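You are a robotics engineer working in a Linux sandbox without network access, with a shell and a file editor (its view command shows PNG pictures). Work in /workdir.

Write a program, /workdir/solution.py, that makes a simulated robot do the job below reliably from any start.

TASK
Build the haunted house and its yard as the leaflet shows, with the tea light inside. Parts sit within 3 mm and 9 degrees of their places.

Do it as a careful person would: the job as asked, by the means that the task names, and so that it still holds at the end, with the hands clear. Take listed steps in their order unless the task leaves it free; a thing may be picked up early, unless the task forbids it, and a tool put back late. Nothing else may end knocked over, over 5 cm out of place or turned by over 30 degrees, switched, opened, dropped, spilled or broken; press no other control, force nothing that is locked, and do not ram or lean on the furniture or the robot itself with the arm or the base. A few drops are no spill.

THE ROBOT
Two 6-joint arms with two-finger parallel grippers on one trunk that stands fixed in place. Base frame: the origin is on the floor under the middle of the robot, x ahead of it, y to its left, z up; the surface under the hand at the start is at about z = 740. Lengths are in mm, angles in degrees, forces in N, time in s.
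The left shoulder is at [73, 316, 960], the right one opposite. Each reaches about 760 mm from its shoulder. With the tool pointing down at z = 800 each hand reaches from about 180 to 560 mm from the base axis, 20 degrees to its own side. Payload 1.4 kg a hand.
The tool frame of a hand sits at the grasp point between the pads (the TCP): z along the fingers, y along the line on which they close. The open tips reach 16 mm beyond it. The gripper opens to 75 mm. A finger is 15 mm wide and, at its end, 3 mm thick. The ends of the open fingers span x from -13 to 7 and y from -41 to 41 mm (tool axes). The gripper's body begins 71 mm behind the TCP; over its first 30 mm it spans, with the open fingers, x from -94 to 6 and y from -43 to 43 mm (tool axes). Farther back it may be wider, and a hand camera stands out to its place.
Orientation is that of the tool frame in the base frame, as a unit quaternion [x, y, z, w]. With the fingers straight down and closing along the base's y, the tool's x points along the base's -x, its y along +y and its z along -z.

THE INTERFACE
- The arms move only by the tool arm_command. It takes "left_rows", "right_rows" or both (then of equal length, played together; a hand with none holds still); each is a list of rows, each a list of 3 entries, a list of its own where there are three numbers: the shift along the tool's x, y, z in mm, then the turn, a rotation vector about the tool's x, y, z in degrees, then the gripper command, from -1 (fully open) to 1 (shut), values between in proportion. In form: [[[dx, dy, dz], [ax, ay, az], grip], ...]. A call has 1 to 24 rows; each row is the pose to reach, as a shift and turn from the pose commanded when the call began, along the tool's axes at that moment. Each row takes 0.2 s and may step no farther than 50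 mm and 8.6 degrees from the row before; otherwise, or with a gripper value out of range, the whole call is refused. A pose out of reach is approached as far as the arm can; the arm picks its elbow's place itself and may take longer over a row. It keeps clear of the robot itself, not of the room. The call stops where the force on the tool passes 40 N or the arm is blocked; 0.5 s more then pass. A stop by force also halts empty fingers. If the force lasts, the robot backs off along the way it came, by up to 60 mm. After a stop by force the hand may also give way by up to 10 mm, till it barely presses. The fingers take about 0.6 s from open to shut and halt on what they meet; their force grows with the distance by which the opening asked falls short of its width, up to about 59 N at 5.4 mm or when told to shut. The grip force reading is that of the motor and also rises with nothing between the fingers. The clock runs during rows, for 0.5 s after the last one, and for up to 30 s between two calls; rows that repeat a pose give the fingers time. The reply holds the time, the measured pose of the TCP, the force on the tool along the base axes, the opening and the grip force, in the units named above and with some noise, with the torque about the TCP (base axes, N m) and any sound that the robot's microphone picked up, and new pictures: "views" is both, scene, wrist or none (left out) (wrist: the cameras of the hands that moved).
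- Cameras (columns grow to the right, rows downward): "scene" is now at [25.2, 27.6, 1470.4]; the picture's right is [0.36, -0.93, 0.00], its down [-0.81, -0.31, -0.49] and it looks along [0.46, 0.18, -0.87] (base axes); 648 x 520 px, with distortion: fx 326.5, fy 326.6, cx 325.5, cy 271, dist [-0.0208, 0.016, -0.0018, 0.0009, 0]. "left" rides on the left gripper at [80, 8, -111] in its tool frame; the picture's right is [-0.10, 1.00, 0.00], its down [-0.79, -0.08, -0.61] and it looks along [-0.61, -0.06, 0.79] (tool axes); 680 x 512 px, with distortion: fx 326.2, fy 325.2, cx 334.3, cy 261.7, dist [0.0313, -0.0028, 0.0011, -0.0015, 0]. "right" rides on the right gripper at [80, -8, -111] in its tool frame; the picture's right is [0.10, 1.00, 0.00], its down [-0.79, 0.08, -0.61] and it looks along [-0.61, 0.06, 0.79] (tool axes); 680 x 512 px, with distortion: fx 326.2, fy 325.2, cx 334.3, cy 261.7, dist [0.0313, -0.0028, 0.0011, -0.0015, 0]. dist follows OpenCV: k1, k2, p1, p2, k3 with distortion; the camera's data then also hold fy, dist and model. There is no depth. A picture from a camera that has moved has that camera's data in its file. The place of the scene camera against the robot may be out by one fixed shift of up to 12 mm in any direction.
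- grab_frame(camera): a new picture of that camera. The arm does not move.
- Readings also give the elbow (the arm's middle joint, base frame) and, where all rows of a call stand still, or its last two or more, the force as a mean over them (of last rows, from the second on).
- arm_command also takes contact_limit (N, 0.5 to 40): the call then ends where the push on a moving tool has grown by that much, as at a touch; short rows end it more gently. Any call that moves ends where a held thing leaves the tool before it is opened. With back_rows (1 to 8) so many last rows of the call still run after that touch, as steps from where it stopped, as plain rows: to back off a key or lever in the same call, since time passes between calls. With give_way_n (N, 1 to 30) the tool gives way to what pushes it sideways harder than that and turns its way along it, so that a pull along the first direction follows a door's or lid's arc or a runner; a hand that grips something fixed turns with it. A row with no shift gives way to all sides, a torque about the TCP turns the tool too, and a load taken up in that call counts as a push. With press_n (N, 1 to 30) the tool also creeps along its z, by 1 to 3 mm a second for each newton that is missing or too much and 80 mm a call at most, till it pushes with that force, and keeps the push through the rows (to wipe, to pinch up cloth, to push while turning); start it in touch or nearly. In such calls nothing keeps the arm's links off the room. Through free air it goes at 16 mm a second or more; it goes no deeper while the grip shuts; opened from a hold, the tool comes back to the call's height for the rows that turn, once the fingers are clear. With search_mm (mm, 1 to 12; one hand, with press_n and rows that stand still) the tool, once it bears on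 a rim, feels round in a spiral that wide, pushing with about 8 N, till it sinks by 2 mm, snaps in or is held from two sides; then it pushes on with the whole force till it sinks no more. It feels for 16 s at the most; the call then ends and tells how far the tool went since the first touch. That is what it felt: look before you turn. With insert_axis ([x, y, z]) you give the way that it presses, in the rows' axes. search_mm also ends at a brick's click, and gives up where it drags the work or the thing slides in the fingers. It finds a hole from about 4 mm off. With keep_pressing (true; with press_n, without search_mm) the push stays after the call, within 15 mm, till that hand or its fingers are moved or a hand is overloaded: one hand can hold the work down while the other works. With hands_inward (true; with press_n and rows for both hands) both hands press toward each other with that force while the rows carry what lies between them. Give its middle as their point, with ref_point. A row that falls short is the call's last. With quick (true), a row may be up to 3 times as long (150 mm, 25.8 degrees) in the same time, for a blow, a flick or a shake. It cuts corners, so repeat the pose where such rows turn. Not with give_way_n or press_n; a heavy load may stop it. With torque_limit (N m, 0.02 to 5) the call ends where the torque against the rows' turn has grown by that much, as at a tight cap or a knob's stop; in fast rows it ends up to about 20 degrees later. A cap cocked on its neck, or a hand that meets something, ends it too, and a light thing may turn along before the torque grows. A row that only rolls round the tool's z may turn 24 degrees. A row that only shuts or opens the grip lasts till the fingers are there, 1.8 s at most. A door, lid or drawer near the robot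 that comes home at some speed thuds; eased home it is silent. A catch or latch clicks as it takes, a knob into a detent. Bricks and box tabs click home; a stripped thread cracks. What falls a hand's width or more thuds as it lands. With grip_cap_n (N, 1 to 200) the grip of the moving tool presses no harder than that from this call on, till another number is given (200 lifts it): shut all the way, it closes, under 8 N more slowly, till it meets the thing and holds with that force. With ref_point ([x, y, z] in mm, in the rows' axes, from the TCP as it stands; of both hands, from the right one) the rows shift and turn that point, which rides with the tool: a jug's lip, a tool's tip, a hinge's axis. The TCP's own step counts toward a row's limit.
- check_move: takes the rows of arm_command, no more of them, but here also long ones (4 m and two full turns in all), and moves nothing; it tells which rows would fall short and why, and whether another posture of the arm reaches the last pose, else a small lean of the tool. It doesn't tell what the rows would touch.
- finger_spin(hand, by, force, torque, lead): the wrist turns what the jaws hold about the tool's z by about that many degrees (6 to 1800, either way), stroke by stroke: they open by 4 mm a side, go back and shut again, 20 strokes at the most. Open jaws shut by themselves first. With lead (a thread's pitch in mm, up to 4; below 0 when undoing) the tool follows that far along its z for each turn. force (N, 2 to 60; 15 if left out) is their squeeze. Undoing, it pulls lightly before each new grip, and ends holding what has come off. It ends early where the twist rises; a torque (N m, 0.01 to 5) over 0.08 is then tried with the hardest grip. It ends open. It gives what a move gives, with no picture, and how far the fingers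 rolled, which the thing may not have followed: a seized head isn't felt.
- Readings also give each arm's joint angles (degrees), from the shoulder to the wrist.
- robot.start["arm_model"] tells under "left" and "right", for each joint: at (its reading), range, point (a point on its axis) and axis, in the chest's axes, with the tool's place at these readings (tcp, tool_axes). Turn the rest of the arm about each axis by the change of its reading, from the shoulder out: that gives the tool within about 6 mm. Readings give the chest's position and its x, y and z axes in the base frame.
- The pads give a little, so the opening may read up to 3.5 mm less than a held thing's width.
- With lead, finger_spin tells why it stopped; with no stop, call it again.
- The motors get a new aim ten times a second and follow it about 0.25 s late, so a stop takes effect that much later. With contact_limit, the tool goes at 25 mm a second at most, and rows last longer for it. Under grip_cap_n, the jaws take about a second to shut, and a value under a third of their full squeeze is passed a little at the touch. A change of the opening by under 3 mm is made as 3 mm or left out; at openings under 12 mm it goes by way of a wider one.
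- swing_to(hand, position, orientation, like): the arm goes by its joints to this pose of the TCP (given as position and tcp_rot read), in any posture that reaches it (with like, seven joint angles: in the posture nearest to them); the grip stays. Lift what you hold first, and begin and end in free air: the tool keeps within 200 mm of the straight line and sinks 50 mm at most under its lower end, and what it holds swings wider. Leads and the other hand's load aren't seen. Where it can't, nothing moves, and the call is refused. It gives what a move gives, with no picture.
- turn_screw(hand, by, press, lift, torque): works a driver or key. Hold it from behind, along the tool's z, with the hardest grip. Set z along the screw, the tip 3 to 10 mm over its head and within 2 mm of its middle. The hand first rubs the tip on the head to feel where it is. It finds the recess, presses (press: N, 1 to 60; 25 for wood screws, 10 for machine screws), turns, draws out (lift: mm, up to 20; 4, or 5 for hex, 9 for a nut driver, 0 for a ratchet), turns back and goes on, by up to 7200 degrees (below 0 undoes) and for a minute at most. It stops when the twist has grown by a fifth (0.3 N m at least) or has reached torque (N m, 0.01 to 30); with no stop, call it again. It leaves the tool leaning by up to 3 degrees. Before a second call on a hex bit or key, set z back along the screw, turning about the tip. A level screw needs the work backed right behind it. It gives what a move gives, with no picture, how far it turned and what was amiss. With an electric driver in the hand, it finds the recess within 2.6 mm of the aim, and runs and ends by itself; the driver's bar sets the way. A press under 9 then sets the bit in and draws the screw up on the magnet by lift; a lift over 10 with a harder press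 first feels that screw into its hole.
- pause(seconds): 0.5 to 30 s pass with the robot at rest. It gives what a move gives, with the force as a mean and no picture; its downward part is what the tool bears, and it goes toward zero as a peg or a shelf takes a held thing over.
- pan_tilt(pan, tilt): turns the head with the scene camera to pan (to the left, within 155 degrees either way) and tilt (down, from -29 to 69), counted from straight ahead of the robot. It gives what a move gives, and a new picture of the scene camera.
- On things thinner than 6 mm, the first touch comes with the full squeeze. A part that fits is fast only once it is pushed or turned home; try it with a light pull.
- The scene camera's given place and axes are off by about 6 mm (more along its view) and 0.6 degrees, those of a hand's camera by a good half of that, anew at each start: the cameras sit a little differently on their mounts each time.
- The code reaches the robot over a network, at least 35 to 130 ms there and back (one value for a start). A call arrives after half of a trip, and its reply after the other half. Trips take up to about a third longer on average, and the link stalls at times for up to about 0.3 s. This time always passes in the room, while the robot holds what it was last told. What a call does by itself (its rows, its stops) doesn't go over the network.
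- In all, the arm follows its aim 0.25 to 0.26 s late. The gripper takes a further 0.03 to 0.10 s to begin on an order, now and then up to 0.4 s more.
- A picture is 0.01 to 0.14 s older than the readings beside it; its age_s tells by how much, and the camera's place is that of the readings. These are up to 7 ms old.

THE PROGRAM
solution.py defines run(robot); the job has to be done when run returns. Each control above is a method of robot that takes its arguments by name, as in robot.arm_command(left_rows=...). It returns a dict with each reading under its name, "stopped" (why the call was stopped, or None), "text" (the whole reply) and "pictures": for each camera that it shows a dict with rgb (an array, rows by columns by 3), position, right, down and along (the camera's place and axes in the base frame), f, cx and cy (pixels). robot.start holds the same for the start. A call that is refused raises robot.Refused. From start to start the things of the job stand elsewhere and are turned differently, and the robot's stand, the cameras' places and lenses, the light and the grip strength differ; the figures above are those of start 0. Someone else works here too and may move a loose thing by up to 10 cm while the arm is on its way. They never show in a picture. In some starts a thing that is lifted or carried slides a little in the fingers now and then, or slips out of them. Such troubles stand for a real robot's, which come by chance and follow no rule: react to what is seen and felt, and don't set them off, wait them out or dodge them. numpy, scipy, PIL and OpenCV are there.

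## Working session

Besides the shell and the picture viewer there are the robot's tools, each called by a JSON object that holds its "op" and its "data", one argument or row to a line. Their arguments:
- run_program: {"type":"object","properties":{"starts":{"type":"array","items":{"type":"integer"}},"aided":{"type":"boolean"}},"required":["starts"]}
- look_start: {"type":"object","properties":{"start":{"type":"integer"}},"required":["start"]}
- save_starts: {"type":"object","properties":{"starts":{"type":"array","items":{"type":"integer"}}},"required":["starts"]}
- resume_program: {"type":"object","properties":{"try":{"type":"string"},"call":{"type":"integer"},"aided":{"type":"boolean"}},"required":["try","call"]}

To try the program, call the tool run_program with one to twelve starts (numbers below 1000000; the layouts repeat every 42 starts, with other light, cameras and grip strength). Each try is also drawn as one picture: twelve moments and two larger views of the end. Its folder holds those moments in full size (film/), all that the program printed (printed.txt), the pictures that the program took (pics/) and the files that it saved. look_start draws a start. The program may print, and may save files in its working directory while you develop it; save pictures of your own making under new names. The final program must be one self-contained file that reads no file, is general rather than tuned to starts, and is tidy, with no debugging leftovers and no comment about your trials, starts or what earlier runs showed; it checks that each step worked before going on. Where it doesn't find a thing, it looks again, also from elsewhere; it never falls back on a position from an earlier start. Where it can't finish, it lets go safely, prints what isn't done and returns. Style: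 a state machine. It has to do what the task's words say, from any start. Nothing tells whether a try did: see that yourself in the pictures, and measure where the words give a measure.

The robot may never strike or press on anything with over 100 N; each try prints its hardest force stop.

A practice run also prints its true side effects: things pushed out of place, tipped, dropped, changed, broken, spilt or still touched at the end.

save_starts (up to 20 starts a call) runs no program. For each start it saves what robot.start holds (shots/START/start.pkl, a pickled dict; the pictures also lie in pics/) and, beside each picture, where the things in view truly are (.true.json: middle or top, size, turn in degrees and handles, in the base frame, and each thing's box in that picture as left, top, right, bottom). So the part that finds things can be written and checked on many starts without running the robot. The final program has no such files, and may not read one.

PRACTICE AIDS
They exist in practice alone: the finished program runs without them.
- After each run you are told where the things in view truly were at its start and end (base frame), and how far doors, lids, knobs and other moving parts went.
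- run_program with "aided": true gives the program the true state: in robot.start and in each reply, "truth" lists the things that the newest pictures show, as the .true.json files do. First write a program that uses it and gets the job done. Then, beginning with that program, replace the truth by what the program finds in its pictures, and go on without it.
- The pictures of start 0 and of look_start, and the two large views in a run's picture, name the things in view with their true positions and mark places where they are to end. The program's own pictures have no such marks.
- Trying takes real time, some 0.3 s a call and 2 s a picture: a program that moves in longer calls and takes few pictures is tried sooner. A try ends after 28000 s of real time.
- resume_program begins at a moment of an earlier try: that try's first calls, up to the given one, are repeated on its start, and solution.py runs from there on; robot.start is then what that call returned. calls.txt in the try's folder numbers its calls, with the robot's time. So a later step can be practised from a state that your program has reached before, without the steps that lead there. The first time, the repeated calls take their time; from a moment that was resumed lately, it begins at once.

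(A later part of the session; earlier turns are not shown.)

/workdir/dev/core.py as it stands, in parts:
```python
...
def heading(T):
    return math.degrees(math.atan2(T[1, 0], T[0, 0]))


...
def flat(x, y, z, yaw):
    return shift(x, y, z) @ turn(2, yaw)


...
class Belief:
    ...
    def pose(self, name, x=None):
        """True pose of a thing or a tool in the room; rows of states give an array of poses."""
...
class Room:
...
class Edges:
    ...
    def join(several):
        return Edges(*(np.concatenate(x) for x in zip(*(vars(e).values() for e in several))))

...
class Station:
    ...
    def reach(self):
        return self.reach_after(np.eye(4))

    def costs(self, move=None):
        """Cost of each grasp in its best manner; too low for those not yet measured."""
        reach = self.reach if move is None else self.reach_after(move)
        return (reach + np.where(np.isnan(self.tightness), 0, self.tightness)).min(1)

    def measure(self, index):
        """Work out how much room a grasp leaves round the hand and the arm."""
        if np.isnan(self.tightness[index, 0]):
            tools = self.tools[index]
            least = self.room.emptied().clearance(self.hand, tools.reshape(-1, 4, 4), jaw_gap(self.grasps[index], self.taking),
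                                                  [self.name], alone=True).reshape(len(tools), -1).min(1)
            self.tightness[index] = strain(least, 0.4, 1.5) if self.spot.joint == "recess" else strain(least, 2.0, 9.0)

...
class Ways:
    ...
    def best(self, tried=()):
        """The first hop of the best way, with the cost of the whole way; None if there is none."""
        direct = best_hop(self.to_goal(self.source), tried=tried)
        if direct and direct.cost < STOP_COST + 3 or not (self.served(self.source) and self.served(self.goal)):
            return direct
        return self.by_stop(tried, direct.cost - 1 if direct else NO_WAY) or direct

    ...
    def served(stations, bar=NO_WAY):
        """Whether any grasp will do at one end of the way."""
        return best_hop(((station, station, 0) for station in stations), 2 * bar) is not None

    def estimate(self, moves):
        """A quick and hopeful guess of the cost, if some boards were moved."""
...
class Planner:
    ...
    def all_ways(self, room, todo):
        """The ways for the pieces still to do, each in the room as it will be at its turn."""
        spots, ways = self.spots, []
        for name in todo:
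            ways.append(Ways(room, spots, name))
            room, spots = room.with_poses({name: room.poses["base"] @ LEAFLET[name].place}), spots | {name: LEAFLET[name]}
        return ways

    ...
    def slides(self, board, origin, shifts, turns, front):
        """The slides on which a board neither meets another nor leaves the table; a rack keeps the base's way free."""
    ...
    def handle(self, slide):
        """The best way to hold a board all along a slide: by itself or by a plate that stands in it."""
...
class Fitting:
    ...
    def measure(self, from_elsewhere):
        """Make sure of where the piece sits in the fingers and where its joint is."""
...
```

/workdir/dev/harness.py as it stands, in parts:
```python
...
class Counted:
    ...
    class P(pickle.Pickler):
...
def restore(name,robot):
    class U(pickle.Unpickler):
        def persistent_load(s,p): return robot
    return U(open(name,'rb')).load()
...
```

```bash
cd /workdir/dev; cat > t_noway.py <<'E'
from harness import *
class R0: 
    Refused=Exception
def load(run,n):
    J,state,k=restore(f'/workdir/runs/{run}/ck_{n:04d}.pkl',R0()); return J
if __name__=='__main__':
    J=load(sys.argv[1],int(sys.argv[2])); P=J.planner; B=J.belief
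    print(J.todo[:3],P.slid,J.finder.front)
    room=Room(B); t=time.process_time()
    ways=P.all_ways(room,J.todo)
    for w in ways:
        h=w.best()
        print(w.name,None if h is None else (round(h.cost,1),h.start.hand,h.index,h.end.spot is LEAFLET[w.name]),w.served(w.source),w.served(w.goal))
    w=ways[0]
    for s in w.source+w.goal:
        for i in range(len(s.grasps)): s.measure(i)
        c=s.costs(); print(s.hand,s.taking,[(i,round(c[i],1),round(float(s.reach[i].min()),1)) for i in np.flatnonzero(np.isfinite(c))])
        print('   reach only',[(i,round(float(s.reach[i].min()),1)) for i in np.flatnonzero(np.isfinite(s.reach.min(1)))])
    print(time.process_time()-t)
E
python3 t_noway.py 049_start677 242; python3 t_noway.py 049_start677 50; for r in 047_start635 041_start551; do grep -E "hop .*roof|at base" /workdir/runs/$r/log.txt | awk '{print}' | uniq -f2 | head -12; done
```

```text
['left roof board', 'right roof board', 'bat'] Counter({'left rack': 1, 'base': 1}) 312.11560393899623
left roof board None True False
right roof board (np.float64(0.5), 'right', np.int64(10), True) True True
bat (np.float64(1.5), 'left', np.int64(17), True) True True
forked tree (np.float64(0.5), 'left', np.int64(47), True) True True
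tall tree (np.float64(1.0), 'left', np.int64(44), True) True True
left gravestone (np.float64(1.2), 'right', np.int64(53), True) True True
right gravestone (np.float64(1.4), 'right', np.int64(18), True) True True
pumpkin (np.float64(12.7), 'right', np.int64(18), False) True True
ghost (np.float64(5.9), 'right', np.int64(20), False) True True
left fence (np.float64(7.0), 'right', np.int64(18), False) True True
right fence (np.float64(0.9), 'right', np.int64(18), True) True True
left True [(np.int64(20), np.float64(0.5), 0.0), (np.int64(21), np.float64(0.5), 0.0), (np.int64(23), np.float64(0.5), 0.0), (np.int64(25), np.float64(0.5), 0.0)]
   reach only [(np.int64(0), 0.0), (np.int64(1), 0.0), (np.int64(2), 1.7), (np.int64(3), 0.0), (np.int64(4), 1.7), (np.int64(5), 0.0), (np.int64(6), 2.3), (np.int64(8), 28.8), (np.int64(20), 0.0), (np.int64(21), 0.0), (np.int64(23), 0.0), (np.int64(25), 0.0)]
right True [(np.int64(12), np.float64(0.4), 0.0), (np.int64(14), np.float64(0.4), 0.0), (np.int64(16), np.float64(0.4), 0.0), (np.int64(18), np.float64(0.4), 0.0), (np.int64(19), np.float64(0.4), 0.0), (np.int64(20), np.float64(0.5), 0.0), (np.int64(21), np.float64(0.5), 0.0), (np.int64(23), np.float64(0.5), 0.0), (np.int64(25), np.float64(0.5), 0.0), (np.int64(27), np.float64(0.5), 0.0), (np.int64(29), np.float64(0.5), 0.0), (np.int64(31), np.float64(1.0), 0.5)]
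   reach only [(np.int64(8), 0.0), (np.int64(10), 0.0), (np.int64(12), 0.0), (np.int64(14), 0.0), (np.int64(16), 0.0), (np.int64(18), 0.0), (np.int64(19), 0.0), (np.int64(20), 0.0), (np.int64(21), 0.0), (np.int64(23), 0.0), (np.int64(25), 0.0), (np.int64(27), 0.0), (np.int64(29), 0.0), (np.int64(31), 0.5)]
left False []
   reach only []
right False []
   reach only []
3.57161206
['tea light', 'left wall', 'right wall'] Counter({'left rack': 1, 'base': 1}) 312.11560393899623
tea light (np.float64(3.5), 'right', np.int64(53), True) True True
left wall (np.float64(0.2), 'left', np.int64(11), True) True True
right wall (np.float64(0.0), 'left', np.int64(14), True) True True
window gable (np.float64(0.5), 'left', np.int64(49), True) True True
door gable (np.float64(1.0), 'left', np.int64(53), True) True True
ridge (np.float64(2.1), 'left', np.int64(18), True) True True
left roof board (np.float64(39.8), 'left', np.int64(21), False) True True
right roof board (np.float64(0.6), 'right', np.int64(10), True) True True
bat (np.float64(1.4), 'left', np.int64(17), True) True True
forked tree (np.float64(0.5), 'left', np.int64(47), True) True True
tall tree (np.float64(1.0), 'left', np.int64(44), True) True True
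left gravestone (np.float64(1.1), 'right', np.int64(53), True) True True
right gravestone (np.float64(1.7), 'right', np.int64(18), True) True True
pumpkin (np.float64(12.8), 'right', np.int64(18), False) True True
ghost (np.float64(6.0), 'right', np.int64(20), False) True True
left fence (np.float64(7.3), 'right', np.int64(18), False) True True
right fence (np.float64(1.0), 'right', np.int64(18), True) True True
left True []
   reach only []
right True [(np.int64(0), np.float64(0.1), 0.0), (np.int64(2), np.float64(0.1), 0.0), (np.int64(4), np.float64(0.1), 0.0), (np.int64(6), np.float64(0.1), 0.0), (np.int64(10), np.float64(0.1), 0.0), (np.int64(12), np.float64(0.1), 0.0), (np.int64(14), np.float64(0.1), 0.0), (np.int64(16), np.float64(0.1), 0.0), (np.int64(21), np.float64(0.6), 0.5), (np.int64(22), np.float64(0.1), 0.0), (np.int64(23), np.float64(28.7), 28.6), (np.int64(24), np.float64(0.1), 0.0), (np.int64(26), np.float64(0.1), 0.0), (np.int64(28), np.float64(1.6), 0.4), (np.int64(32), np.float64(0.1), 0.0), (np.int64(33), np.float64(0.1), 0.0), (np.int64(34), np.float64(0.1), 0.0), (np.int64(35), np.float64(0.1), 0.0), (np.int64(36), np.float64(0.1), 0.0), (np.int64(37), np.float64(0.1), 0.0), (np.int64(38), np.float64(0.1), 0.0), (np.int64(39), np.float64(1.0), 0.9), (np.int64(41), np.float64(3.3), 0.0), (np.int64(42), np.float64(0.7), 0.7), (np.int64(43), np.float64(0.0), 0.0), (np.int64(44), np.float64(0.1), 0.0), (np.int64(45), np.float64(0.1), 0.0), (np.int64(46), np.float64(0.1), 0.0), (np.int64(47), np.float64(0.1), 0.0), (np.int64(48), np.float64(1.9), 0.0), (np.int64(49), np.float64(0.1), 0.0), (np.int64(53), np.float64(0.0), 0.0), (np.int64(55), np.float64(0.1), 0.0), (np.int64(57), np.float64(0.1), 0.0), (np.int64(59), np.float64(0.1), 0.0)]
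   reach only [(np.int64(0), 0.0), (np.int64(2), 0.0), (np.int64(4), 0.0), (np.int64(6), 0.0), (np.int64(10), 0.0), (np.int64(12), 0.0), (np.int64(14), 0.0), (np.int64(16), 0.0), (np.int64(20), 0.0), (np.int64(21), 0.5), (np.int64(22), 0.0), (np.int64(23), 28.6), (np.int64(24), 0.0), (np.int64(26), 0.0), (np.int64(28), 0.4), (np.int64(30), 0.0), (np.int64(31), 0.0), (np.int64(32), 0.0), (np.int64(33), 0.0), (np.int64(34), 0.0), (np.int64(35), 0.0), (np.int64(36), 0.0), (np.int64(37), 0.0), (np.int64(38), 0.0), (np.int64(39), 0.9), (np.int64(41), 0.0), (np.int64(42), 0.7), (np.int64(43), 0.0), (np.int64(44), 0.0), (np.int64(45), 0.0), (np.int64(46), 0.0), (np.int64(47), 0.0), (np.int64(48), 0.0), (np.int64(49), 0.0), (np.int64(53), 0.0), (np.int64(55), 0.0), (np.int64(57), 0.0), (np.int64(59), 0.0)]
left False [(np.int64(5), np.float64(3.3), 0.0), (np.int64(7), np.float64(3.3), 0.0), (np.int64(9), np.float64(3.3), 0.0), (np.int64(13), np.float64(3.9), 0.6), (np.int64(14), np.float64(4.8), 1.5), (np.int64(15), np.float64(3.3), 0.0), (np.int64(16), np.float64(3.3), 0.0), (np.int64(17), np.float64(3.3), 0.0), (np.int64(18), np.float64(3.3), 0.0), (np.int64(19), np.float64(3.3), 0.0), (np.int64(20), np.float64(3.3), 0.0), (np.int64(21), np.float64(3.3), 0.0), (np.int64(22), np.float64(3.3), 0.0), (np.int64(23), np.float64(3.3), 0.0), (np.int64(24), np.float64(3.3), 0.0), (np.int64(25), np.float64(3.3), 0.0), (np.int64(26), np.float64(3.3), 0.0), (np.int64(27), np.float64(3.3), 0.0), (np.int64(28), np.float64(3.3), 0.0), (np.int64(29), np.float64(3.3), 0.0), (np.int64(30), np.float64(3.3), 0.0), (np.int64(31), np.float64(3.3), 0.0), (np.int64(32), np.float64(3.3), 0.0), (np.int64(33), np.float64(3.7), 0.4), (np.int64(34), np.float64(3.3), 0.0), (np.int64(35), np.float64(31.8),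 28.5), (np.int64(40), np.float64(3.3), 0.0), (np.int64(42), np.float64(3.3), 0.0), (np.int64(44), np.float64(3.3), 0.0), (np.int64(50), np.float64(3.3), 0.0), (np.int64(52), np.float64(3.3), 0.0), (np.int64(54), np.float64(3.3), 0.0)]
   reach only [(np.int64(5), 0.0), (np.int64(7), 0.0), (np.int64(9), 0.0), (np.int64(13), 0.6), (np.int64(14), 1.5), (np.int64(15), 0.0), (np.int64(16), 0.0), (np.int64(17), 0.0), (np.int64(18), 0.0), (np.int64(19), 0.0), (np.int64(20), 0.0), (np.int64(21), 0.0), (np.int64(22), 0.0), (np.int64(23), 0.0), (np.int64(24), 0.0), (np.int64(25), 0.0), (np.int64(26), 0.0), (np.int64(27), 0.0), (np.int64(28), 0.0), (np.int64(29), 0.0), (np.int64(30), 0.0), (np.int64(31), 0.0), (np.int64(32), 0.0), (np.int64(33), 0.4), (np.int64(34), 0.0), (np.int64(35), 28.5), (np.int64(40), 0.0), (np.int64(42), 0.0), (np.int64(44), 0.0), (np.int64(50), 0.0), (np.int64(52), 0.0), (np.int64(54), 0.0)]
right False [(np.int64(7), np.float64(4.3), 1.0), (np.int64(9), np.float64(3.3), 0.0), (np.int64(17), np.float64(3.4), 0.1), (np.int64(19), np.float64(3.3), 0.0), (np.int64(27), np.float64(3.5), 0.2), (np.int64(29), np.float64(3.3), 0.0), (np.int64(37), np.float64(5.0), 1.7), (np.int64(39), np.float64(3.3), 0.0), (np.int64(46), np.float64(6.6), 3.3), (np.int64(49), np.float64(31.8), 28.5), (np.int64(50), np.float64(3.3), 0.0), (np.int64(51), np.float64(3.3), 0.0), (np.int64(53), np.float64(3.3), 0.0), (np.int64(55), np.float64(6.1), 2.8)]
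   reach only [(np.int64(7), 1.0), (np.int64(9), 0.0), (np.int64(17), 0.1), (np.int64(19), 0.0), (np.int64(27), 0.2), (np.int64(29), 0.0), (np.int64(37), 1.7), (np.int64(39), 0.0), (np.int64(46), 3.3), (np.int64(49), 28.5), (np.int64(50), 0.0), (np.int64(51), 0.0), (np.int64(53), 0.0), (np.int64(55), 2.8)]
left False [(np.int64(0), np.float64(5.5), 2.2), (np.int64(1), np.float64(6.5), 3.2), (np.int64(2), np.float64(3.3), 0.0), (np.int64(3), np.float64(3.3), 0.0), (np.int64(4), np.float64(3.3), 0.0), (np.int64(5), np.float64(3.3), 0.0), (np.int64(6), np.float64(3.3), 0.0), (np.int64(7), np.float64(3.3), 0.0), (np.int64(8), np.float64(3.3), 0.0), (np.int64(9), np.float64(3.3), 0.0), (np.int64(10), np.float64(3.3), 0.0), (np.int64(11), np.float64(3.3), 0.0), (np.int64(12), np.float64(3.3), 0.0), (np.int64(13), np.float64(3.3), 0.0), (np.int64(14), np.float64(3.3), 0.0), (np.int64(15), np.float64(3.3), 0.0), (np.int64(16), np.float64(3.3), 0.0), (np.int64(17), np.float64(3.3), 0.0), (np.int64(20), np.float64(3.3), 0.0), (np.int64(22), np.float64(3.3), 0.0), (np.int64(24), np.float64(3.3), 0.0), (np.int64(30), np.float64(3.3), 0.0), (np.int64(32), np.float64(3.3), 0.0), (np.int64(34), np.float64(3.3), 0.0), (np.int64(40), np.float64(3.3), 0.0), (np.int64(42), np.float64(3.3), 0.0), (np.int64(44), np.float64(3.3), 0.0), (np.int64(50), np.float64(3.3), 0.0), (np.int64(52), np.float64(3.3), 0.0), (np.int64(54), np.float64(3.3), 0.0)]
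   reach only [(np.int64(0), 2.2), (np.int64(1), 3.2), (np.int64(2), 0.0), (np.int64(3), 0.0), (np.int64(4), 0.0), (np.int64(5), 0.0), (np.int64(6), 0.0), (np.int64(7), 0.0), (np.int64(8), 0.0), (np.int64(9), 0.0), (np.int64(10), 0.0), (np.int64(11), 0.0), (np.int64(12), 0.0), (np.int64(13), 0.0), (np.int64(14), 0.0), (np.int64(15), 0.0), (np.int64(16), 0.0), (np.int64(17), 0.0), (np.int64(20), 0.0), (np.int64(22), 0.0), (np.int64(24), 0.0), (np.int64(30), 0.0), (np.int64(32), 0.0), (np.int64(34), 0.0), (np.int64(40), 0.0), (np.int64(42), 0.0), (np.int64(44), 0.0), (np.int64(50), 0.0), (np.int64(52), 0.0), (np.int64(54), 0.0)]
right False [(np.int64(7), np.float64(3.4), 0.1), (np.int64(9), np.float64(3.3), 0.0), (np.int64(17), np.float64(3.9), 0.6), (np.int64(19), np.float64(3.3), 0.0), (np.int64(24), np.float64(6.1), 2.8), (np.int64(26), np.float64(3.3), 0.0), (np.int64(27), np.float64(32.1), 28.8), (np.int64(28), np.float64(3.3), 0.0), (np.int64(29), np.float64(3.3), 0.0), (np.int64(40), np.float64(3.3), 0.0), (np.int64(41), np.float64(4.3), 1.0), (np.int64(42), np.float64(5.8), 2.5), (np.int64(43), np.float64(5.7), 2.4), (np.int64(50), np.float64(3.3), 0.0), (np.int64(52), np.float64(3.6), 0.3)]
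   reach only [(np.int64(7), 0.1), (np.int64(9), 0.0), (np.int64(17), 0.6), (np.int64(19), 0.0), (np.int64(24), 2.8), (np.int64(26), 0.0), (np.int64(27), 28.8), (np.int64(28), 0.0), (np.int64(29), 0.0), (np.int64(40), 0.0), (np.int64(41), 1.0), (np.int64(42), 2.5), (np.int64(43), 2.4), (np.int64(50), 0.0), (np.int64(52), 0.3)]
left False [(np.int64(0), np.float64(3.3), 0.0), (np.int64(1), np.float64(3.3), 0.0), (np.int64(2), np.float64(3.3), 0.0), (np.int64(3), np.float64(3.7), 0.4), (np.int64(4), np.float64(3.3), 0.0), (np.int64(5), np.float64(31.8), 28.5), (np.int64(10), np.float64(3.3), 0.0), (np.int64(12), np.float64(3.3), 0.0), (np.int64(14), np.float64(3.3), 0.0), (np.int64(20), np.float64(3.3), 0.0), (np.int64(22), np.float64(3.3), 0.0), (np.int64(24), np.float64(3.3), 0.0), (np.int64(30), np.float64(3.3), 0.0), (np.int64(32), np.float64(3.3), 0.0), (np.int64(34), np.float64(3.3), 0.0), (np.int64(40), np.float64(3.3), 0.0), (np.int64(41), np.float64(3.3), 0.0), (np.int64(42), np.float64(3.3), 0.0), (np.int64(43), np.float64(3.3), 0.0), (np.int64(44), np.float64(3.3), 0.0), (np.int64(45), np.float64(4.8), 1.5), (np.int64(46), np.float64(3.9), 0.6), (np.int64(50), np.float64(3.3), 0.0), (np.int64(51), np.float64(3.3), 0.0), (np.int64(52), np.float64(3.3), 0.0), (np.int64(53), np.float64(3.3), 0.0), (np.int64(54), np.float64(3.3), 0.0), (np.int64(55), np.float64(3.3), 0.0), (np.int64(56), np.float64(3.3), 0.0), (np.int64(57), np.float64(3.3), 0.0), (np.int64(58), np.float64(3.3), 0.0), (np.int64(59), np.float64(3.3), 0.0)]
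   reach only [(np.int64(0), 0.0), (np.int64(1), 0.0), (np.int64(2), 0.0), (np.int64(3), 0.4), (np.int64(4), 0.0), (np.int64(5), 28.5), (np.int64(10), 0.0), (np.int64(12), 0.0), (np.int64(14), 0.0), (np.int64(20), 0.0), (np.int64(22), 0.0), (np.int64(24), 0.0), (np.int64(30), 0.0), (np.int64(32), 0.0), (np.int64(34), 0.0), (np.int64(40), 0.0), (np.int64(41), 0.0), (np.int64(42), 0.0), (np.int64(43), 0.0), (np.int64(44), 0.0), (np.int64(45), 1.5), (np.int64(46), 0.6), (np.int64(50), 0.0), (np.int64(51), 0.0), (np.int64(52), 0.0), (np.int64(53), 0.0), (np.int64(54), 0.0), (np.int64(55), 0.0), (np.int64(56), 0.0), (np.int64(57), 0.0), (np.int64(58), 0.0), (np.int64(59), 0.0)]
right False [(np.int64(7), np.float64(5.0), 1.7), (np.int64(9), np.float64(3.3), 0.0), (np.int64(16), np.float64(6.6), 3.3), (np.int64(19), np.float64(31.8), 28.5), (np.int64(20), np.float64(3.3), 0.0), (np.int64(21), np.float64(3.3), 0.0), (np.int64(23), np.float64(3.3), 0.0), (np.int64(25), np.float64(6.1), 2.8), (np.int64(30), np.float64(3.3), 0.0), (np.int64(32), np.float64(4.3), 1.0), (np.int64(40), np.float64(3.3), 0.0), (np.int64(42), np.float64(3.4), 0.1), (np.int64(50), np.float64(3.3), 0.0), (np.int64(52), np.float64(3.5), 0.2)]
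   reach only [(np.int64(7), 1.7), (np.int64(9), 0.0), (np.int64(16), 3.3), (np.int64(19), 28.5), (np.int64(20), 0.0), (np.int64(21), 0.0), (np.int64(23), 0.0), (np.int64(25), 2.8), (np.int64(30), 0.0), (np.int64(32), 1.0), (np.int64(40), 0.0), (np.int64(42), 0.1), (np.int64(50), 0.0), (np.int64(52), 0.2)]
left False [(np.int64(0), np.float64(3.3), 0.0), (np.int64(2), np.float64(3.3), 0.0), (np.int64(4), np.float64(3.3), 0.0), (np.int64(10), np.float64(3.3), 0.0), (np.int64(12), np.float64(3.3), 0.0), (np.int64(14), np.float64(3.3), 0.0), (np.int64(20), np.float64(3.3), 0.0), (np.int64(22), np.float64(3.3), 0.0), (np.int64(24), np.float64(3.3), 0.0), (np.int64(30), np.float64(3.3), 0.0), (np.int64(31), np.float64(3.3), 0.0), (np.int64(32), np.float64(3.3), 0.0), (np.int64(33), np.float64(3.3), 0.0), (np.int64(34), np.float64(3.3), 0.0), (np.int64(35), np.float64(3.3), 0.0), (np.int64(36), np.float64(3.3), 0.0), (np.int64(37), np.float64(3.3), 0.0), (np.int64(38), np.float64(6.5), 3.2), (np.int64(39), np.float64(5.5), 2.2), (np.int64(42), np.float64(3.3), 0.0), (np.int64(43), np.float64(3.3), 0.0), (np.int64(44), np.float64(3.3), 0.0), (np.int64(45), np.float64(3.3), 0.0), (np.int64(46), np.float64(3.3), 0.0), (np.int64(47), np.float64(3.3), 0.0), (np.int64(48), np.float64(3.3), 0.0), (np.int64(49), np.float64(3.3), 0.0), (np.int64(55), np.float64(3.3), 0.0), (np.int64(57), np.float64(3.3), 0.0), (np.int64(59), np.float64(3.3), 0.0)]
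   reach only [(np.int64(0), 0.0), (np.int64(2), 0.0), (np.int64(4), 0.0), (np.int64(10), 0.0), (np.int64(12), 0.0), (np.int64(14), 0.0), (np.int64(20), 0.0), (np.int64(22), 0.0), (np.int64(24), 0.0), (np.int64(30), 0.0), (np.int64(31), 0.0), (np.int64(32), 0.0), (np.int64(33), 0.0), (np.int64(34), 0.0), (np.int64(35), 0.0), (np.int64(36), 0.0), (np.int64(37), 0.0), (np.int64(38), 3.2), (np.int64(39), 2.2), (np.int64(42), 0.0), (np.int64(43), 0.0), (np.int64(44), 0.0), (np.int64(45), 0.0), (np.int64(46), 0.0), (np.int64(47), 0.0), (np.int64(48), 0.0), (np.int64(49), 0.0), (np.int64(55), 0.0), (np.int64(57), 0.0), (np.int64(59), 0.0)]
right False [(np.int64(10), np.float64(3.3), 0.0), (np.int64(11), np.float64(4.3), 1.0), (np.int64(12), np.float64(5.8), 2.5), (np.int64(13), np.float64(5.7), 2.4), (np.int64(20), np.float64(3.3), 0.0), (np.int64(22), np.float64(3.6), 0.3), (np.int64(30), np.float64(3.3), 0.0), (np.int64(32), np.float64(3.4), 0.1), (np.int64(40), np.float64(3.3), 0.0), (np.int64(42), np.float64(3.9), 0.6), (np.int64(50), np.float64(3.3), 0.0), (np.int64(51), np.float64(3.4), 0.0), (np.int64(52), np.float64(32.1), 28.8), (np.int64(53), np.float64(3.3), 0.0), (np.int64(55), np.float64(4.5), 1.2)]
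   reach only [(np.int64(10), 0.0), (np.int64(11), 1.0), (np.int64(12), 2.5), (np.int64(13), 2.4), (np.int64(20), 0.0), (np.int64(22), 0.3), (np.int64(30), 0.0), (np.int64(32), 0.1), (np.int64(40), 0.0), (np.int64(42), 0.6), (np.int64(50), 0.0), (np.int64(51), 0.0), (np.int64(52), 28.8), (np.int64(53), 0.0), (np.int64(55), 1.2)]
left False [(np.int64(0), np.float64(3.3), 0.0), (np.int64(2), np.float64(3.3), 0.0), (np.int64(4), np.float64(3.3), 0.0), (np.int64(10), np.float64(3.3), 0.0), (np.int64(11), np.float64(3.3), 0.0), (np.int64(12), np.float64(3.3), 0.0), (np.int64(13), np.float64(3.3), 0.0), (np.int64(14), np.float64(3.3), 0.0), (np.int64(15), np.float64(4.8), 1.5), (np.int64(16), np.float64(3.9), 0.6), (np.int64(20), np.float64(3.3), 0.0), (np.int64(21), np.float64(3.3), 0.0), (np.int64(22), np.float64(3.3), 0.0), (np.int64(23), np.float64(3.3), 0.0), (np.int64(24), np.float64(3.3), 0.0), (np.int64(25), np.float64(3.3), 0.0), (np.int64(26), np.float64(3.3), 0.0), (np.int64(27), np.float64(3.3), 0.0), (np.int64(28), np.float64(3.3), 0.0), (np.int64(29), np.float64(3.3), 0.0), (np.int64(34), np.float64(31.8), 28.5), (np.int64(35), np.float64(3.3), 0.0), (np.int64(36), np.float64(3.7), 0.4), (np.int64(37), np.float64(3.3), 0.0), (np.int64(38), np.float64(3.3), 0.0), (np.int64(39), np.float64(3.3), 0.0), (np.int64(45), np.float64(3.3), 0.0), (np.int64(47), np.float64(3.3), 0.0), (np.int64(49), np.float64(3.3), 0.0), (np.int64(55), np.float64(3.3), 0.0), (np.int64(57), np.float64(3.3), 0.0), (np.int64(59), np.float64(3.3), 0.0)]
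   reach only [(np.int64(0), 0.0), (np.int64(2), 0.0), (np.int64(4), 0.0), (np.int64(10), 0.0), (np.int64(11), 0.0), (np.int64(12), 0.0), (np.int64(13), 0.0), (np.int64(14), 0.0), (np.int64(15), 1.5), (np.int64(16), 0.6), (np.int64(20), 0.0), (np.int64(21), 0.0), (np.int64(22), 0.0), (np.int64(23), 0.0), (np.int64(24), 0.0), (np.int64(25), 0.0), (np.int64(26), 0.0), (np.int64(27), 0.0), (np.int64(28), 0.0), (np.int64(29), 0.0), (np.int64(34), 28.5), (np.int64(35), 0.0), (np.int64(36), 0.4), (np.int64(37), 0.0), (np.int64(38), 0.0), (np.int64(39), 0.0), (np.int64(45), 0.0), (np.int64(47), 0.0), (np.int64(49), 0.0), (np.int64(55), 0.0), (np.int64(57), 0.0), (np.int64(59), 0.0)]
right False [(np.int64(0), np.float64(3.3), 0.0), (np.int64(2), np.float64(4.3), 1.0), (np.int64(10), np.float64(3.3), 0.0), (np.int64(12), np.float64(3.4), 0.1), (np.int64(20), np.float64(3.3), 0.0), (np.int64(22), np.float64(3.5), 0.2), (np.int64(30), np.float64(3.3), 0.0), (np.int64(32), np.float64(5.0), 1.7), (np.int64(40), np.float64(31.8), 28.5), (np.int64(43), np.float64(6.6), 3.3), (np.int64(54), np.float64(6.1), 2.8), (np.int64(56), np.float64(3.3), 0.0), (np.int64(58), np.float64(3.3), 0.0), (np.int64(59), np.float64(3.3), 0.0)]
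   reach only [(np.int64(0), 0.0), (np.int64(2), 1.0), (np.int64(10), 0.0), (np.int64(12), 0.1), (np.int64(20), 0.0), (np.int64(22), 0.2), (np.int64(30), 0.0), (np.int64(32), 1.7), (np.int64(40), 28.5), (np.int64(43), 3.3), (np.int64(54), 2.8), (np.int64(56), 0.0), (np.int64(58), 0.0), (np.int64(59), 0.0)]
left False [(np.int64(0), np.float64(3.3), 0.0), (np.int64(1), np.float64(3.3), 0.0), (np.int64(2), np.float64(3.3), 0.0), (np.int64(3), np.float64(3.3), 0.0), (np.int64(4), np.float64(3.3), 0.0), (np.int64(5), np.float64(3.3), 0.0), (np.int64(6), np.float64(3.3), 0.0), (np.int64(7), np.float64(3.3), 0.0), (np.int64(8), np.float64(6.5), 3.2), (np.int64(9), np.float64(5.5), 2.2), (np.int64(12), np.float64(3.3), 0.0), (np.int64(13), np.float64(3.3), 0.0), (np.int64(14), np.float64(3.3), 0.0), (np.int64(15), np.float64(3.3), 0.0), (np.int64(16), np.float64(3.3), 0.0), (np.int64(17), np.float64(3.3), 0.0), (np.int64(18), np.float64(3.3), 0.0), (np.int64(19), np.float64(3.3), 0.0), (np.int64(25), np.float64(3.3), 0.0), (np.int64(27), np.float64(3.3), 0.0), (np.int64(29), np.float64(3.3), 0.0), (np.int64(35), np.float64(3.3), 0.0), (np.int64(37), np.float64(3.3), 0.0), (np.int64(39), np.float64(3.3), 0.0), (np.int64(45), np.float64(3.3), 0.0), (np.int64(47), np.float64(3.3), 0.0), (np.int64(49), np.float64(3.3), 0.0), (np.int64(55), np.float64(3.3), 0.0), (np.int64(57), np.float64(3.3), 0.0), (np.int64(59), np.float64(3.3), 0.0)]
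   reach only [(np.int64(0), 0.0), (np.int64(1), 0.0), (np.int64(2), 0.0), (np.int64(3), 0.0), (np.int64(4), 0.0), (np.int64(5), 0.0), (np.int64(6), 0.0), (np.int64(7), 0.0), (np.int64(8), 3.2), (np.int64(9), 2.2), (np.int64(12), 0.0), (np.int64(13), 0.0), (np.int64(14), 0.0), (np.int64(15), 0.0), (np.int64(16), 0.0), (np.int64(17), 0.0), (np.int64(18), 0.0), (np.int64(19), 0.0), (np.int64(25), 0.0), (np.int64(27), 0.0), (np.int64(29), 0.0), (np.int64(35), 0.0), (np.int64(37), 0.0), (np.int64(39), 0.0), (np.int64(45), 0.0), (np.int64(47), 0.0), (np.int64(49), 0.0), (np.int64(55), 0.0), (np.int64(57), 0.0), (np.int64(59), 0.0)]
right False [(np.int64(0), np.float64(3.3), 0.0), (np.int64(2), np.float64(3.4), 0.1), (np.int64(10), np.float64(3.3), 0.0), (np.int64(12), np.float64(3.9), 0.6), (np.int64(20), np.float64(3.3), 0.0), (np.int64(21), np.float64(3.3), 0.0), (np.int64(22), np.float64(32.1), 28.8), (np.int64(23), np.float64(3.3), 0.0), (np.int64(25), np.float64(6.1), 2.8), (np.int64(46), np.float64(5.7), 2.4), (np.int64(47), np.float64(5.8), 2.5), (np.int64(48), np.float64(4.3), 1.0), (np.int64(49), np.float64(3.3), 0.0), (np.int64(57), np.float64(3.6), 0.3), (np.int64(59), np.float64(3.3), 0.0)]
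   reach only [(np.int64(0), 0.0), (np.int64(2), 0.1), (np.int64(10), 0.0), (np.int64(12), 0.6), (np.int64(20), 0.0), (np.int64(21), 0.0), (np.int64(22), 28.8), (np.int64(23), 0.0), (np.int64(25), 2.8), (np.int64(46), 2.4), (np.int64(47), 2.5), (np.int64(48), 1.0), (np.int64(49), 0.0), (np.int64(57), 0.3), (np.int64(59), 0.0)]
left False [(np.int64(4), np.float64(31.8), 28.5), (np.int64(5), np.float64(3.3), 0.0), (np.int64(6), np.float64(3.7), 0.4), (np.int64(7), np.float64(3.3), 0.0), (np.int64(8), np.float64(3.3), 0.0), (np.int64(9), np.float64(3.3), 0.0), (np.int64(15), np.float64(3.3), 0.0), (np.int64(17), np.float64(3.3), 0.0), (np.int64(19), np.float64(3.3), 0.0), (np.int64(25), np.float64(3.3), 0.0), (np.int64(27), np.float64(3.3), 0.0), (np.int64(29), np.float64(3.3), 0.0), (np.int64(35), np.float64(3.3), 0.0), (np.int64(37), np.float64(3.3), 0.0), (np.int64(39), np.float64(3.3), 0.0), (np.int64(43), np.float64(3.9), 0.6), (np.int64(44), np.float64(4.8), 1.5), (np.int64(45), np.float64(3.3), 0.0), (np.int64(46), np.float64(3.3), 0.0), (np.int64(47), np.float64(3.3), 0.0), (np.int64(48), np.float64(3.3), 0.0), (np.int64(49), np.float64(3.3), 0.0), (np.int64(50), np.float64(3.3), 0.0), (np.int64(51), np.float64(3.3), 0.0), (np.int64(52), np.float64(3.3), 0.0), (np.int64(53), np.float64(3.3), 0.0), (np.int64(54), np.float64(3.3), 0.0), (np.int64(55), np.float64(3.3), 0.0), (np.int64(56), np.float64(3.3), 0.0), (np.int64(57), np.float64(3.3), 0.0), (np.int64(58), np.float64(3.3), 0.0), (np.int64(59), np.float64(3.3), 0.0)]
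   reach only [(np.int64(4), 28.5), (np.int64(5), 0.0), (np.int64(6), 0.4), (np.int64(7), 0.0), (np.int64(8), 0.0), (np.int64(9), 0.0), (np.int64(15), 0.0), (np.int64(17), 0.0), (np.int64(19), 0.0), (np.int64(25), 0.0), (np.int64(27), 0.0), (np.int64(29), 0.0), (np.int64(35), 0.0), (np.int64(37), 0.0), (np.int64(39), 0.0), (np.int64(43), 0.6), (np.int64(44), 1.5), (np.int64(45), 0.0), (np.int64(46), 0.0), (np.int64(47), 0.0), (np.int64(48), 0.0), (np.int64(49), 0.0), (np.int64(50), 0.0), (np.int64(51), 0.0), (np.int64(52), 0.0), (np.int64(53), 0.0), (np.int64(54), 0.0), (np.int64(55), 0.0), (np.int64(56), 0.0), (np.int64(57), 0.0), (np.int64(58), 0.0), (np.int64(59), 0.0)]
right False [(np.int64(0), np.float64(3.3), 0.0), (np.int64(2), np.float64(5.0), 1.7), (np.int64(10), np.float64(31.8), 28.5), (np.int64(13), np.float64(6.6), 3.3), (np.int64(24), np.float64(6.1), 2.8), (np.int64(26), np.float64(3.3), 0.0), (np.int64(28), np.float64(3.3), 0.0), (np.int64(29), np.float64(3.3), 0.0), (np.int64(37), np.float64(4.3), 1.0), (np.int64(39), np.float64(3.3), 0.0), (np.int64(47), np.float64(3.4), 0.1), (np.int64(49), np.float64(3.3), 0.0), (np.int64(57), np.float64(3.5), 0.2), (np.int64(59), np.float64(3.3), 0.0)]
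   reach only [(np.int64(0), 0.0), (np.int64(2), 1.7), (np.int64(10), 28.5), (np.int64(13), 3.3), (np.int64(24), 2.8), (np.int64(26), 0.0), (np.int64(28), 0.0), (np.int64(29), 0.0), (np.int64(37), 1.0), (np.int64(39), 0.0), (np.int64(47), 0.1), (np.int64(49), 0.0), (np.int64(57), 0.2), (np.int64(59), 0.0)]
left False [(np.int64(5), np.float64(3.3), 0.0), (np.int64(7), np.float64(3.3), 0.0), (np.int64(9), np.float64(3.3), 0.0), (np.int64(15), np.float64(3.3), 0.0), (np.int64(17), np.float64(3.3), 0.0), (np.int64(19), np.float64(3.3), 0.0), (np.int64(25), np.float64(3.3), 0.0), (np.int64(27), np.float64(3.3), 0.0), (np.int64(29), np.float64(3.3), 0.0), (np.int64(30), np.float64(5.5), 2.2), (np.int64(31), np.float64(6.5), 3.2), (np.int64(32), np.float64(3.3), 0.0), (np.int64(33), np.float64(3.3), 0.0), (np.int64(34), np.float64(3.3), 0.0), (np.int64(35), np.float64(3.3), 0.0), (np.int64(36), np.float64(3.3), 0.0), (np.int64(37), np.float64(3.3), 0.0), (np.int64(38), np.float64(3.3), 0.0), (np.int64(39), np.float64(3.3), 0.0), (np.int64(40), np.float64(3.3), 0.0), (np.int64(41), np.float64(3.3), 0.0), (np.int64(42), np.float64(3.3), 0.0), (np.int64(43), np.float64(3.3), 0.0), (np.int64(44), np.float64(3.3), 0.0), (np.int64(45), np.float64(3.3), 0.0), (np.int64(46), np.float64(3.3), 0.0), (np.int64(47), np.float64(3.3), 0.0), (np.int64(50), np.float64(3.3), 0.0), (np.int64(52), np.float64(3.3), 0.0), (np.int64(54), np.float64(3.3), 0.0)]
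   reach only [(np.int64(5), 0.0), (np.int64(7), 0.0), (np.int64(9), 0.0), (np.int64(15), 0.0), (np.int64(17), 0.0), (np.int64(19), 0.0), (np.int64(25), 0.0), (np.int64(27), 0.0), (np.int64(29), 0.0), (np.int64(30), 2.2), (np.int64(31), 3.2), (np.int64(32), 0.0), (np.int64(33), 0.0), (np.int64(34), 0.0), (np.int64(35), 0.0), (np.int64(36), 0.0), (np.int64(37), 0.0), (np.int64(38), 0.0), (np.int64(39), 0.0), (np.int64(40), 0.0), (np.int64(41), 0.0), (np.int64(42), 0.0), (np.int64(43), 0.0), (np.int64(44), 0.0), (np.int64(45), 0.0), (np.int64(46), 0.0), (np.int64(47), 0.0), (np.int64(50), 0.0), (np.int64(52), 0.0), (np.int64(54), 0.0)]
right False [(np.int64(16), np.float64(5.7), 2.4), (np.int64(17), np.float64(5.8), 2.5), (np.int64(18), np.float64(4.3), 1.0), (np.int64(19), np.float64(3.3), 0.0), (np.int64(27), np.float64(3.6), 0.3), (np.int64(29), np.float64(3.3), 0.0), (np.int64(37), np.float64(3.4), 0.1), (np.int64(39), np.float64(3.3), 0.0), (np.int64(47), np.float64(3.9), 0.6), (np.int64(49), np.float64(3.3), 0.0), (np.int64(54), np.float64(4.5), 1.2), (np.int64(56), np.float64(3.3), 0.0), (np.int64(57), np.float64(32.1), 28.8), (np.int64(58), np.float64(3.4), 0.0), (np.int64(59), np.float64(3.3), 0.0)]
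   reach only [(np.int64(16), 2.4), (np.int64(17), 2.5), (np.int64(18), 1.0), (np.int64(19), 0.0), (np.int64(27), 0.3), (np.int64(29), 0.0), (np.int64(37), 0.1), (np.int64(39), 0.0), (np.int64(47), 0.6), (np.int64(49), 0.0), (np.int64(54), 1.2), (np.int64(56), 0.0), (np.int64(57), 28.8), (np.int64(58), 0.0), (np.int64(59), 0.0)]
11.498840328
   4.8 #3   at base [454.9 138.0 752.0] yaw -176.7 tilt 0.0
  47.5 #26   at base [461.5 129.3 751.8] yaw -177.1 tilt 0.0
  75.8 #38   at base [461.6 129.4 751.8] yaw -177.1 tilt 0.0
 104.6 #49   at base [412.9 110.3 752.0] yaw -176.7 tilt 0.0
 150.0 #74   at base [413.8 112.2 752.0] yaw -176.6 tilt 0.1
 198.5 #104   at base [413.6 111.4 752.0] yaw -177.0 tilt 0.0
 266.5 #155   at base [412.6 111.4 752.0] yaw -176.8 tilt 0.0
 323.1 #190   at base [413.1 111.1 752.0] yaw -176.7 tilt 0.0
 366.2 #223   at base [412.1 110.9 752.0] yaw -176.0 tilt 0.0
 404.5 #248   at base [412.4 111.7 752.0] yaw -176.7 tilt 0.0
 404.5 #248   hop left roof board right grasp 29 cost 38.2 to stop right rack [38.0 -62.0]
 437.1 #269   at base [412.3 111.7 751.9] yaw -176.6 tilt 0.0
   4.9 #3   at base [444.7 120.7 752.0] yaw -177.2 tilt 0.0
  52.6 #27   at base [461.5 127.4 751.8] yaw -177.3 tilt 0.0
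  80.1 #38   at base [461.4 127.4 751.8] yaw -177.3 tilt 0.0
 119.9 #54   at base [408.9 108.5 752.0] yaw -176.9 tilt 0.0
 237.2 #135   at base [410.6 109.2 752.0] yaw -176.9 tilt 0.0
 289.1 #170   at base [410.0 110.5 751.9] yaw -177.5 tilt 0.0
 330.2 #197   at base [409.2 109.4 751.9] yaw -176.9 tilt 0.0
 386.0 #230   at base [408.0 109.4 751.9] yaw -177.1 tilt 0.0
 430.1 #262   at base [408.4 108.9 751.9] yaw -176.7 tilt 0.0
 478.3 #295   at base [407.6 108.8 751.9] yaw -177.2 tilt 0.0
 478.3 #295   hop left roof board right grasp 10 cost 11.6 to stop right rack [38.0 -62.0]
 516.7 #321   at base [408.1 109.0 751.9] yaw -177.1 tilt 0.0
```

```bash
cd /workdir/dev; cat > t_noway2.py <<'E'
from t_noway import *
J=load(sys.argv[1],int(sys.argv[2])); P=J.planner; B=J.belief; name=sys.argv[3]
room=Room(B); ways=P.all_ways(room,J.todo); w=ways[J.todo.index(name)]
here=B.pose('base')
sl=P.slides('base',here,itertools.product(range(60,-220,-30),range(-60,61,20)),range(-20,21,10),J.finder.front)
print(len(sl))
for s in sl:
    m=s.goal@inv(here); d=s.goal[:2,3]-here[:2,3]
    g=min(st.costs(m).min() for st in w.goal)
    print(r1(d),round(heading(m)),'cost %.1f goal %.1f est %.1f'%(s.cost,g,w.estimate({'base':m})),'handle',(lambda h:h and (h.start.name,round(h.cost)))(P.handle(s)) if g<20 else '')
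print('all shifts, goal cost of',name)
for yaw in (-20,-10,0,10,20):
  print('yaw',yaw)
  for x in (20,0,-15,-30,-45,-60):
    print('%4d'%x,' '.join('%5.1f'%min(st.costs(flat(here[0,3]+x,here[1,3]+y,TOP,heading(here)+yaw)@inv(here)).min() for st in w.goal) for y in (60,40,20,0,-20,-40,-60)))
E
python3 t_noway2.py 049_start677 242 "left roof board" | cut -c1-110
```

```text
20
[60.0 0.0] -20 cost 18.0 goal inf est 82.0 handle 
[60.0 0.0] -10 cost 17.5 goal inf est 82.0 handle 
[60.0 0.0] 0 cost 17.0 goal inf est 82.0 handle 
[60.0 20.0] -10 cost 17.6 goal inf est 82.0 handle 
[60.0 20.0] 0 cost 17.1 goal inf est 82.0 handle 
[30.0 0.0] -10 cost 17.0 goal inf est 82.0 handle 
[30.0 0.0] 0 cost 16.5 goal inf est 82.0 handle 
[30.0 20.0] -10 cost 17.1 goal inf est 82.0 handle 
[30.0 20.0] 0 cost 16.6 goal inf est 82.0 handle 
[0.0 0.0] -10 cost 17.1 goal inf est 82.0 handle 
[0.0 0.0] 0 cost 16.6 goal inf est 82.0 handle 
[0.0 20.0] -20 cost 18.0 goal 0.0 est 2.0 handle None
[0.0 20.0] -10 cost 17.5 goal 0.9 est 2.9 handle None
[0.0 20.0] 0 cost 17.0 goal 1.0 est 3.0 handle None
[-30.0 0.0] -10 cost 19.6 goal 0.0 est 2.0 handle None
[-30.0 0.0] 0 cost 19.1 goal 0.0 est 2.0 handle None
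[-30.0 20.0] -20 cost 20.2 goal 0.0 est 2.0 handle None
[-30.0 20.0] -10 cost 19.7 goal 0.0 est 2.0 handle None
[-30.0 20.0] 0 cost 19.3 goal 0.0 est 2.0 handle None
[-30.0 40.0] -10 cost 20.0 goal 0.0 est 2.0 handle None
all shifts, goal cost of left roof board
yaw -20
  20   0.7   2.7   inf   2.3   1.2   0.7   0.4
   0   0.0   0.0   0.0   0.0   0.0   0.0   0.0
 -15   0.0   0.0   0.0   0.0   0.0   0.0   0.0
 -30   0.0   0.0   0.0   0.0   0.0   0.0   0.0
 -45   0.0   0.0   0.0   0.0   0.0   0.0   0.0
 -60   0.0   0.0   0.0   0.0   0.0   0.0   0.0
yaw -10
  20   1.4   inf   inf   inf   inf   inf   inf
   0   0.0   0.0   0.9   inf   inf   inf   inf
 -15   0.0   0.0   0.0   0.2   3.0   inf   inf
 -30   0.0   0.0   0.0   0.0   0.0   2.3   2.6
 -45   0.0   0.0   0.0   0.0   0.0   0.0   0.0
 -60   0.0   0.0   0.0   0.0   0.0   0.0   0.0
yaw 0
  20   2.0   inf   inf   inf   inf   inf   inf
   0   0.0   0.0   1.0   inf   inf   inf   inf
 -15   0.0   0.0   0.0   0.2   2.5   inf   inf
 -30   0.0   0.0   0.0   0.0   0.0   1.6   inf
 -45   0.0   0.0   0.0   0.0   0.0   0.0   1.2
 -60   0.0   0.0   0.0   0.0   0.0   0.0   0.0
yaw 10
  20   1.8   inf   inf   inf   inf   inf   inf
   0   0.0   0.0   0.5   2.9   inf   inf   inf
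 -15   0.0   0.0   0.0   0.0   1.3   inf   inf
 -30   0.0   0.0   0.0   0.0   0.0   0.5   0.9
 -45   0.0   0.0   0.0   0.0   0.0   0.0   0.0
 -60   0.0   0.0   0.0   0.0   0.0   0.0   0.0
yaw 20
  20   0.9   2.7   inf   inf   inf  28.5   3.1
   0   0.0   0.0   0.0   0.0   0.0   0.0   0.0
 -15   0.0   0.0   0.0   0.0   0.0   0.0   0.0
 -30   0.0   0.0   0.0   0.0   0.0   0.0   0.0
 -45   0.0   0.0   0.0   0.0   0.0   0.0   0.0
 -60   0.0   0.0   0.0   0.0   0.0   0.0   0.0
```

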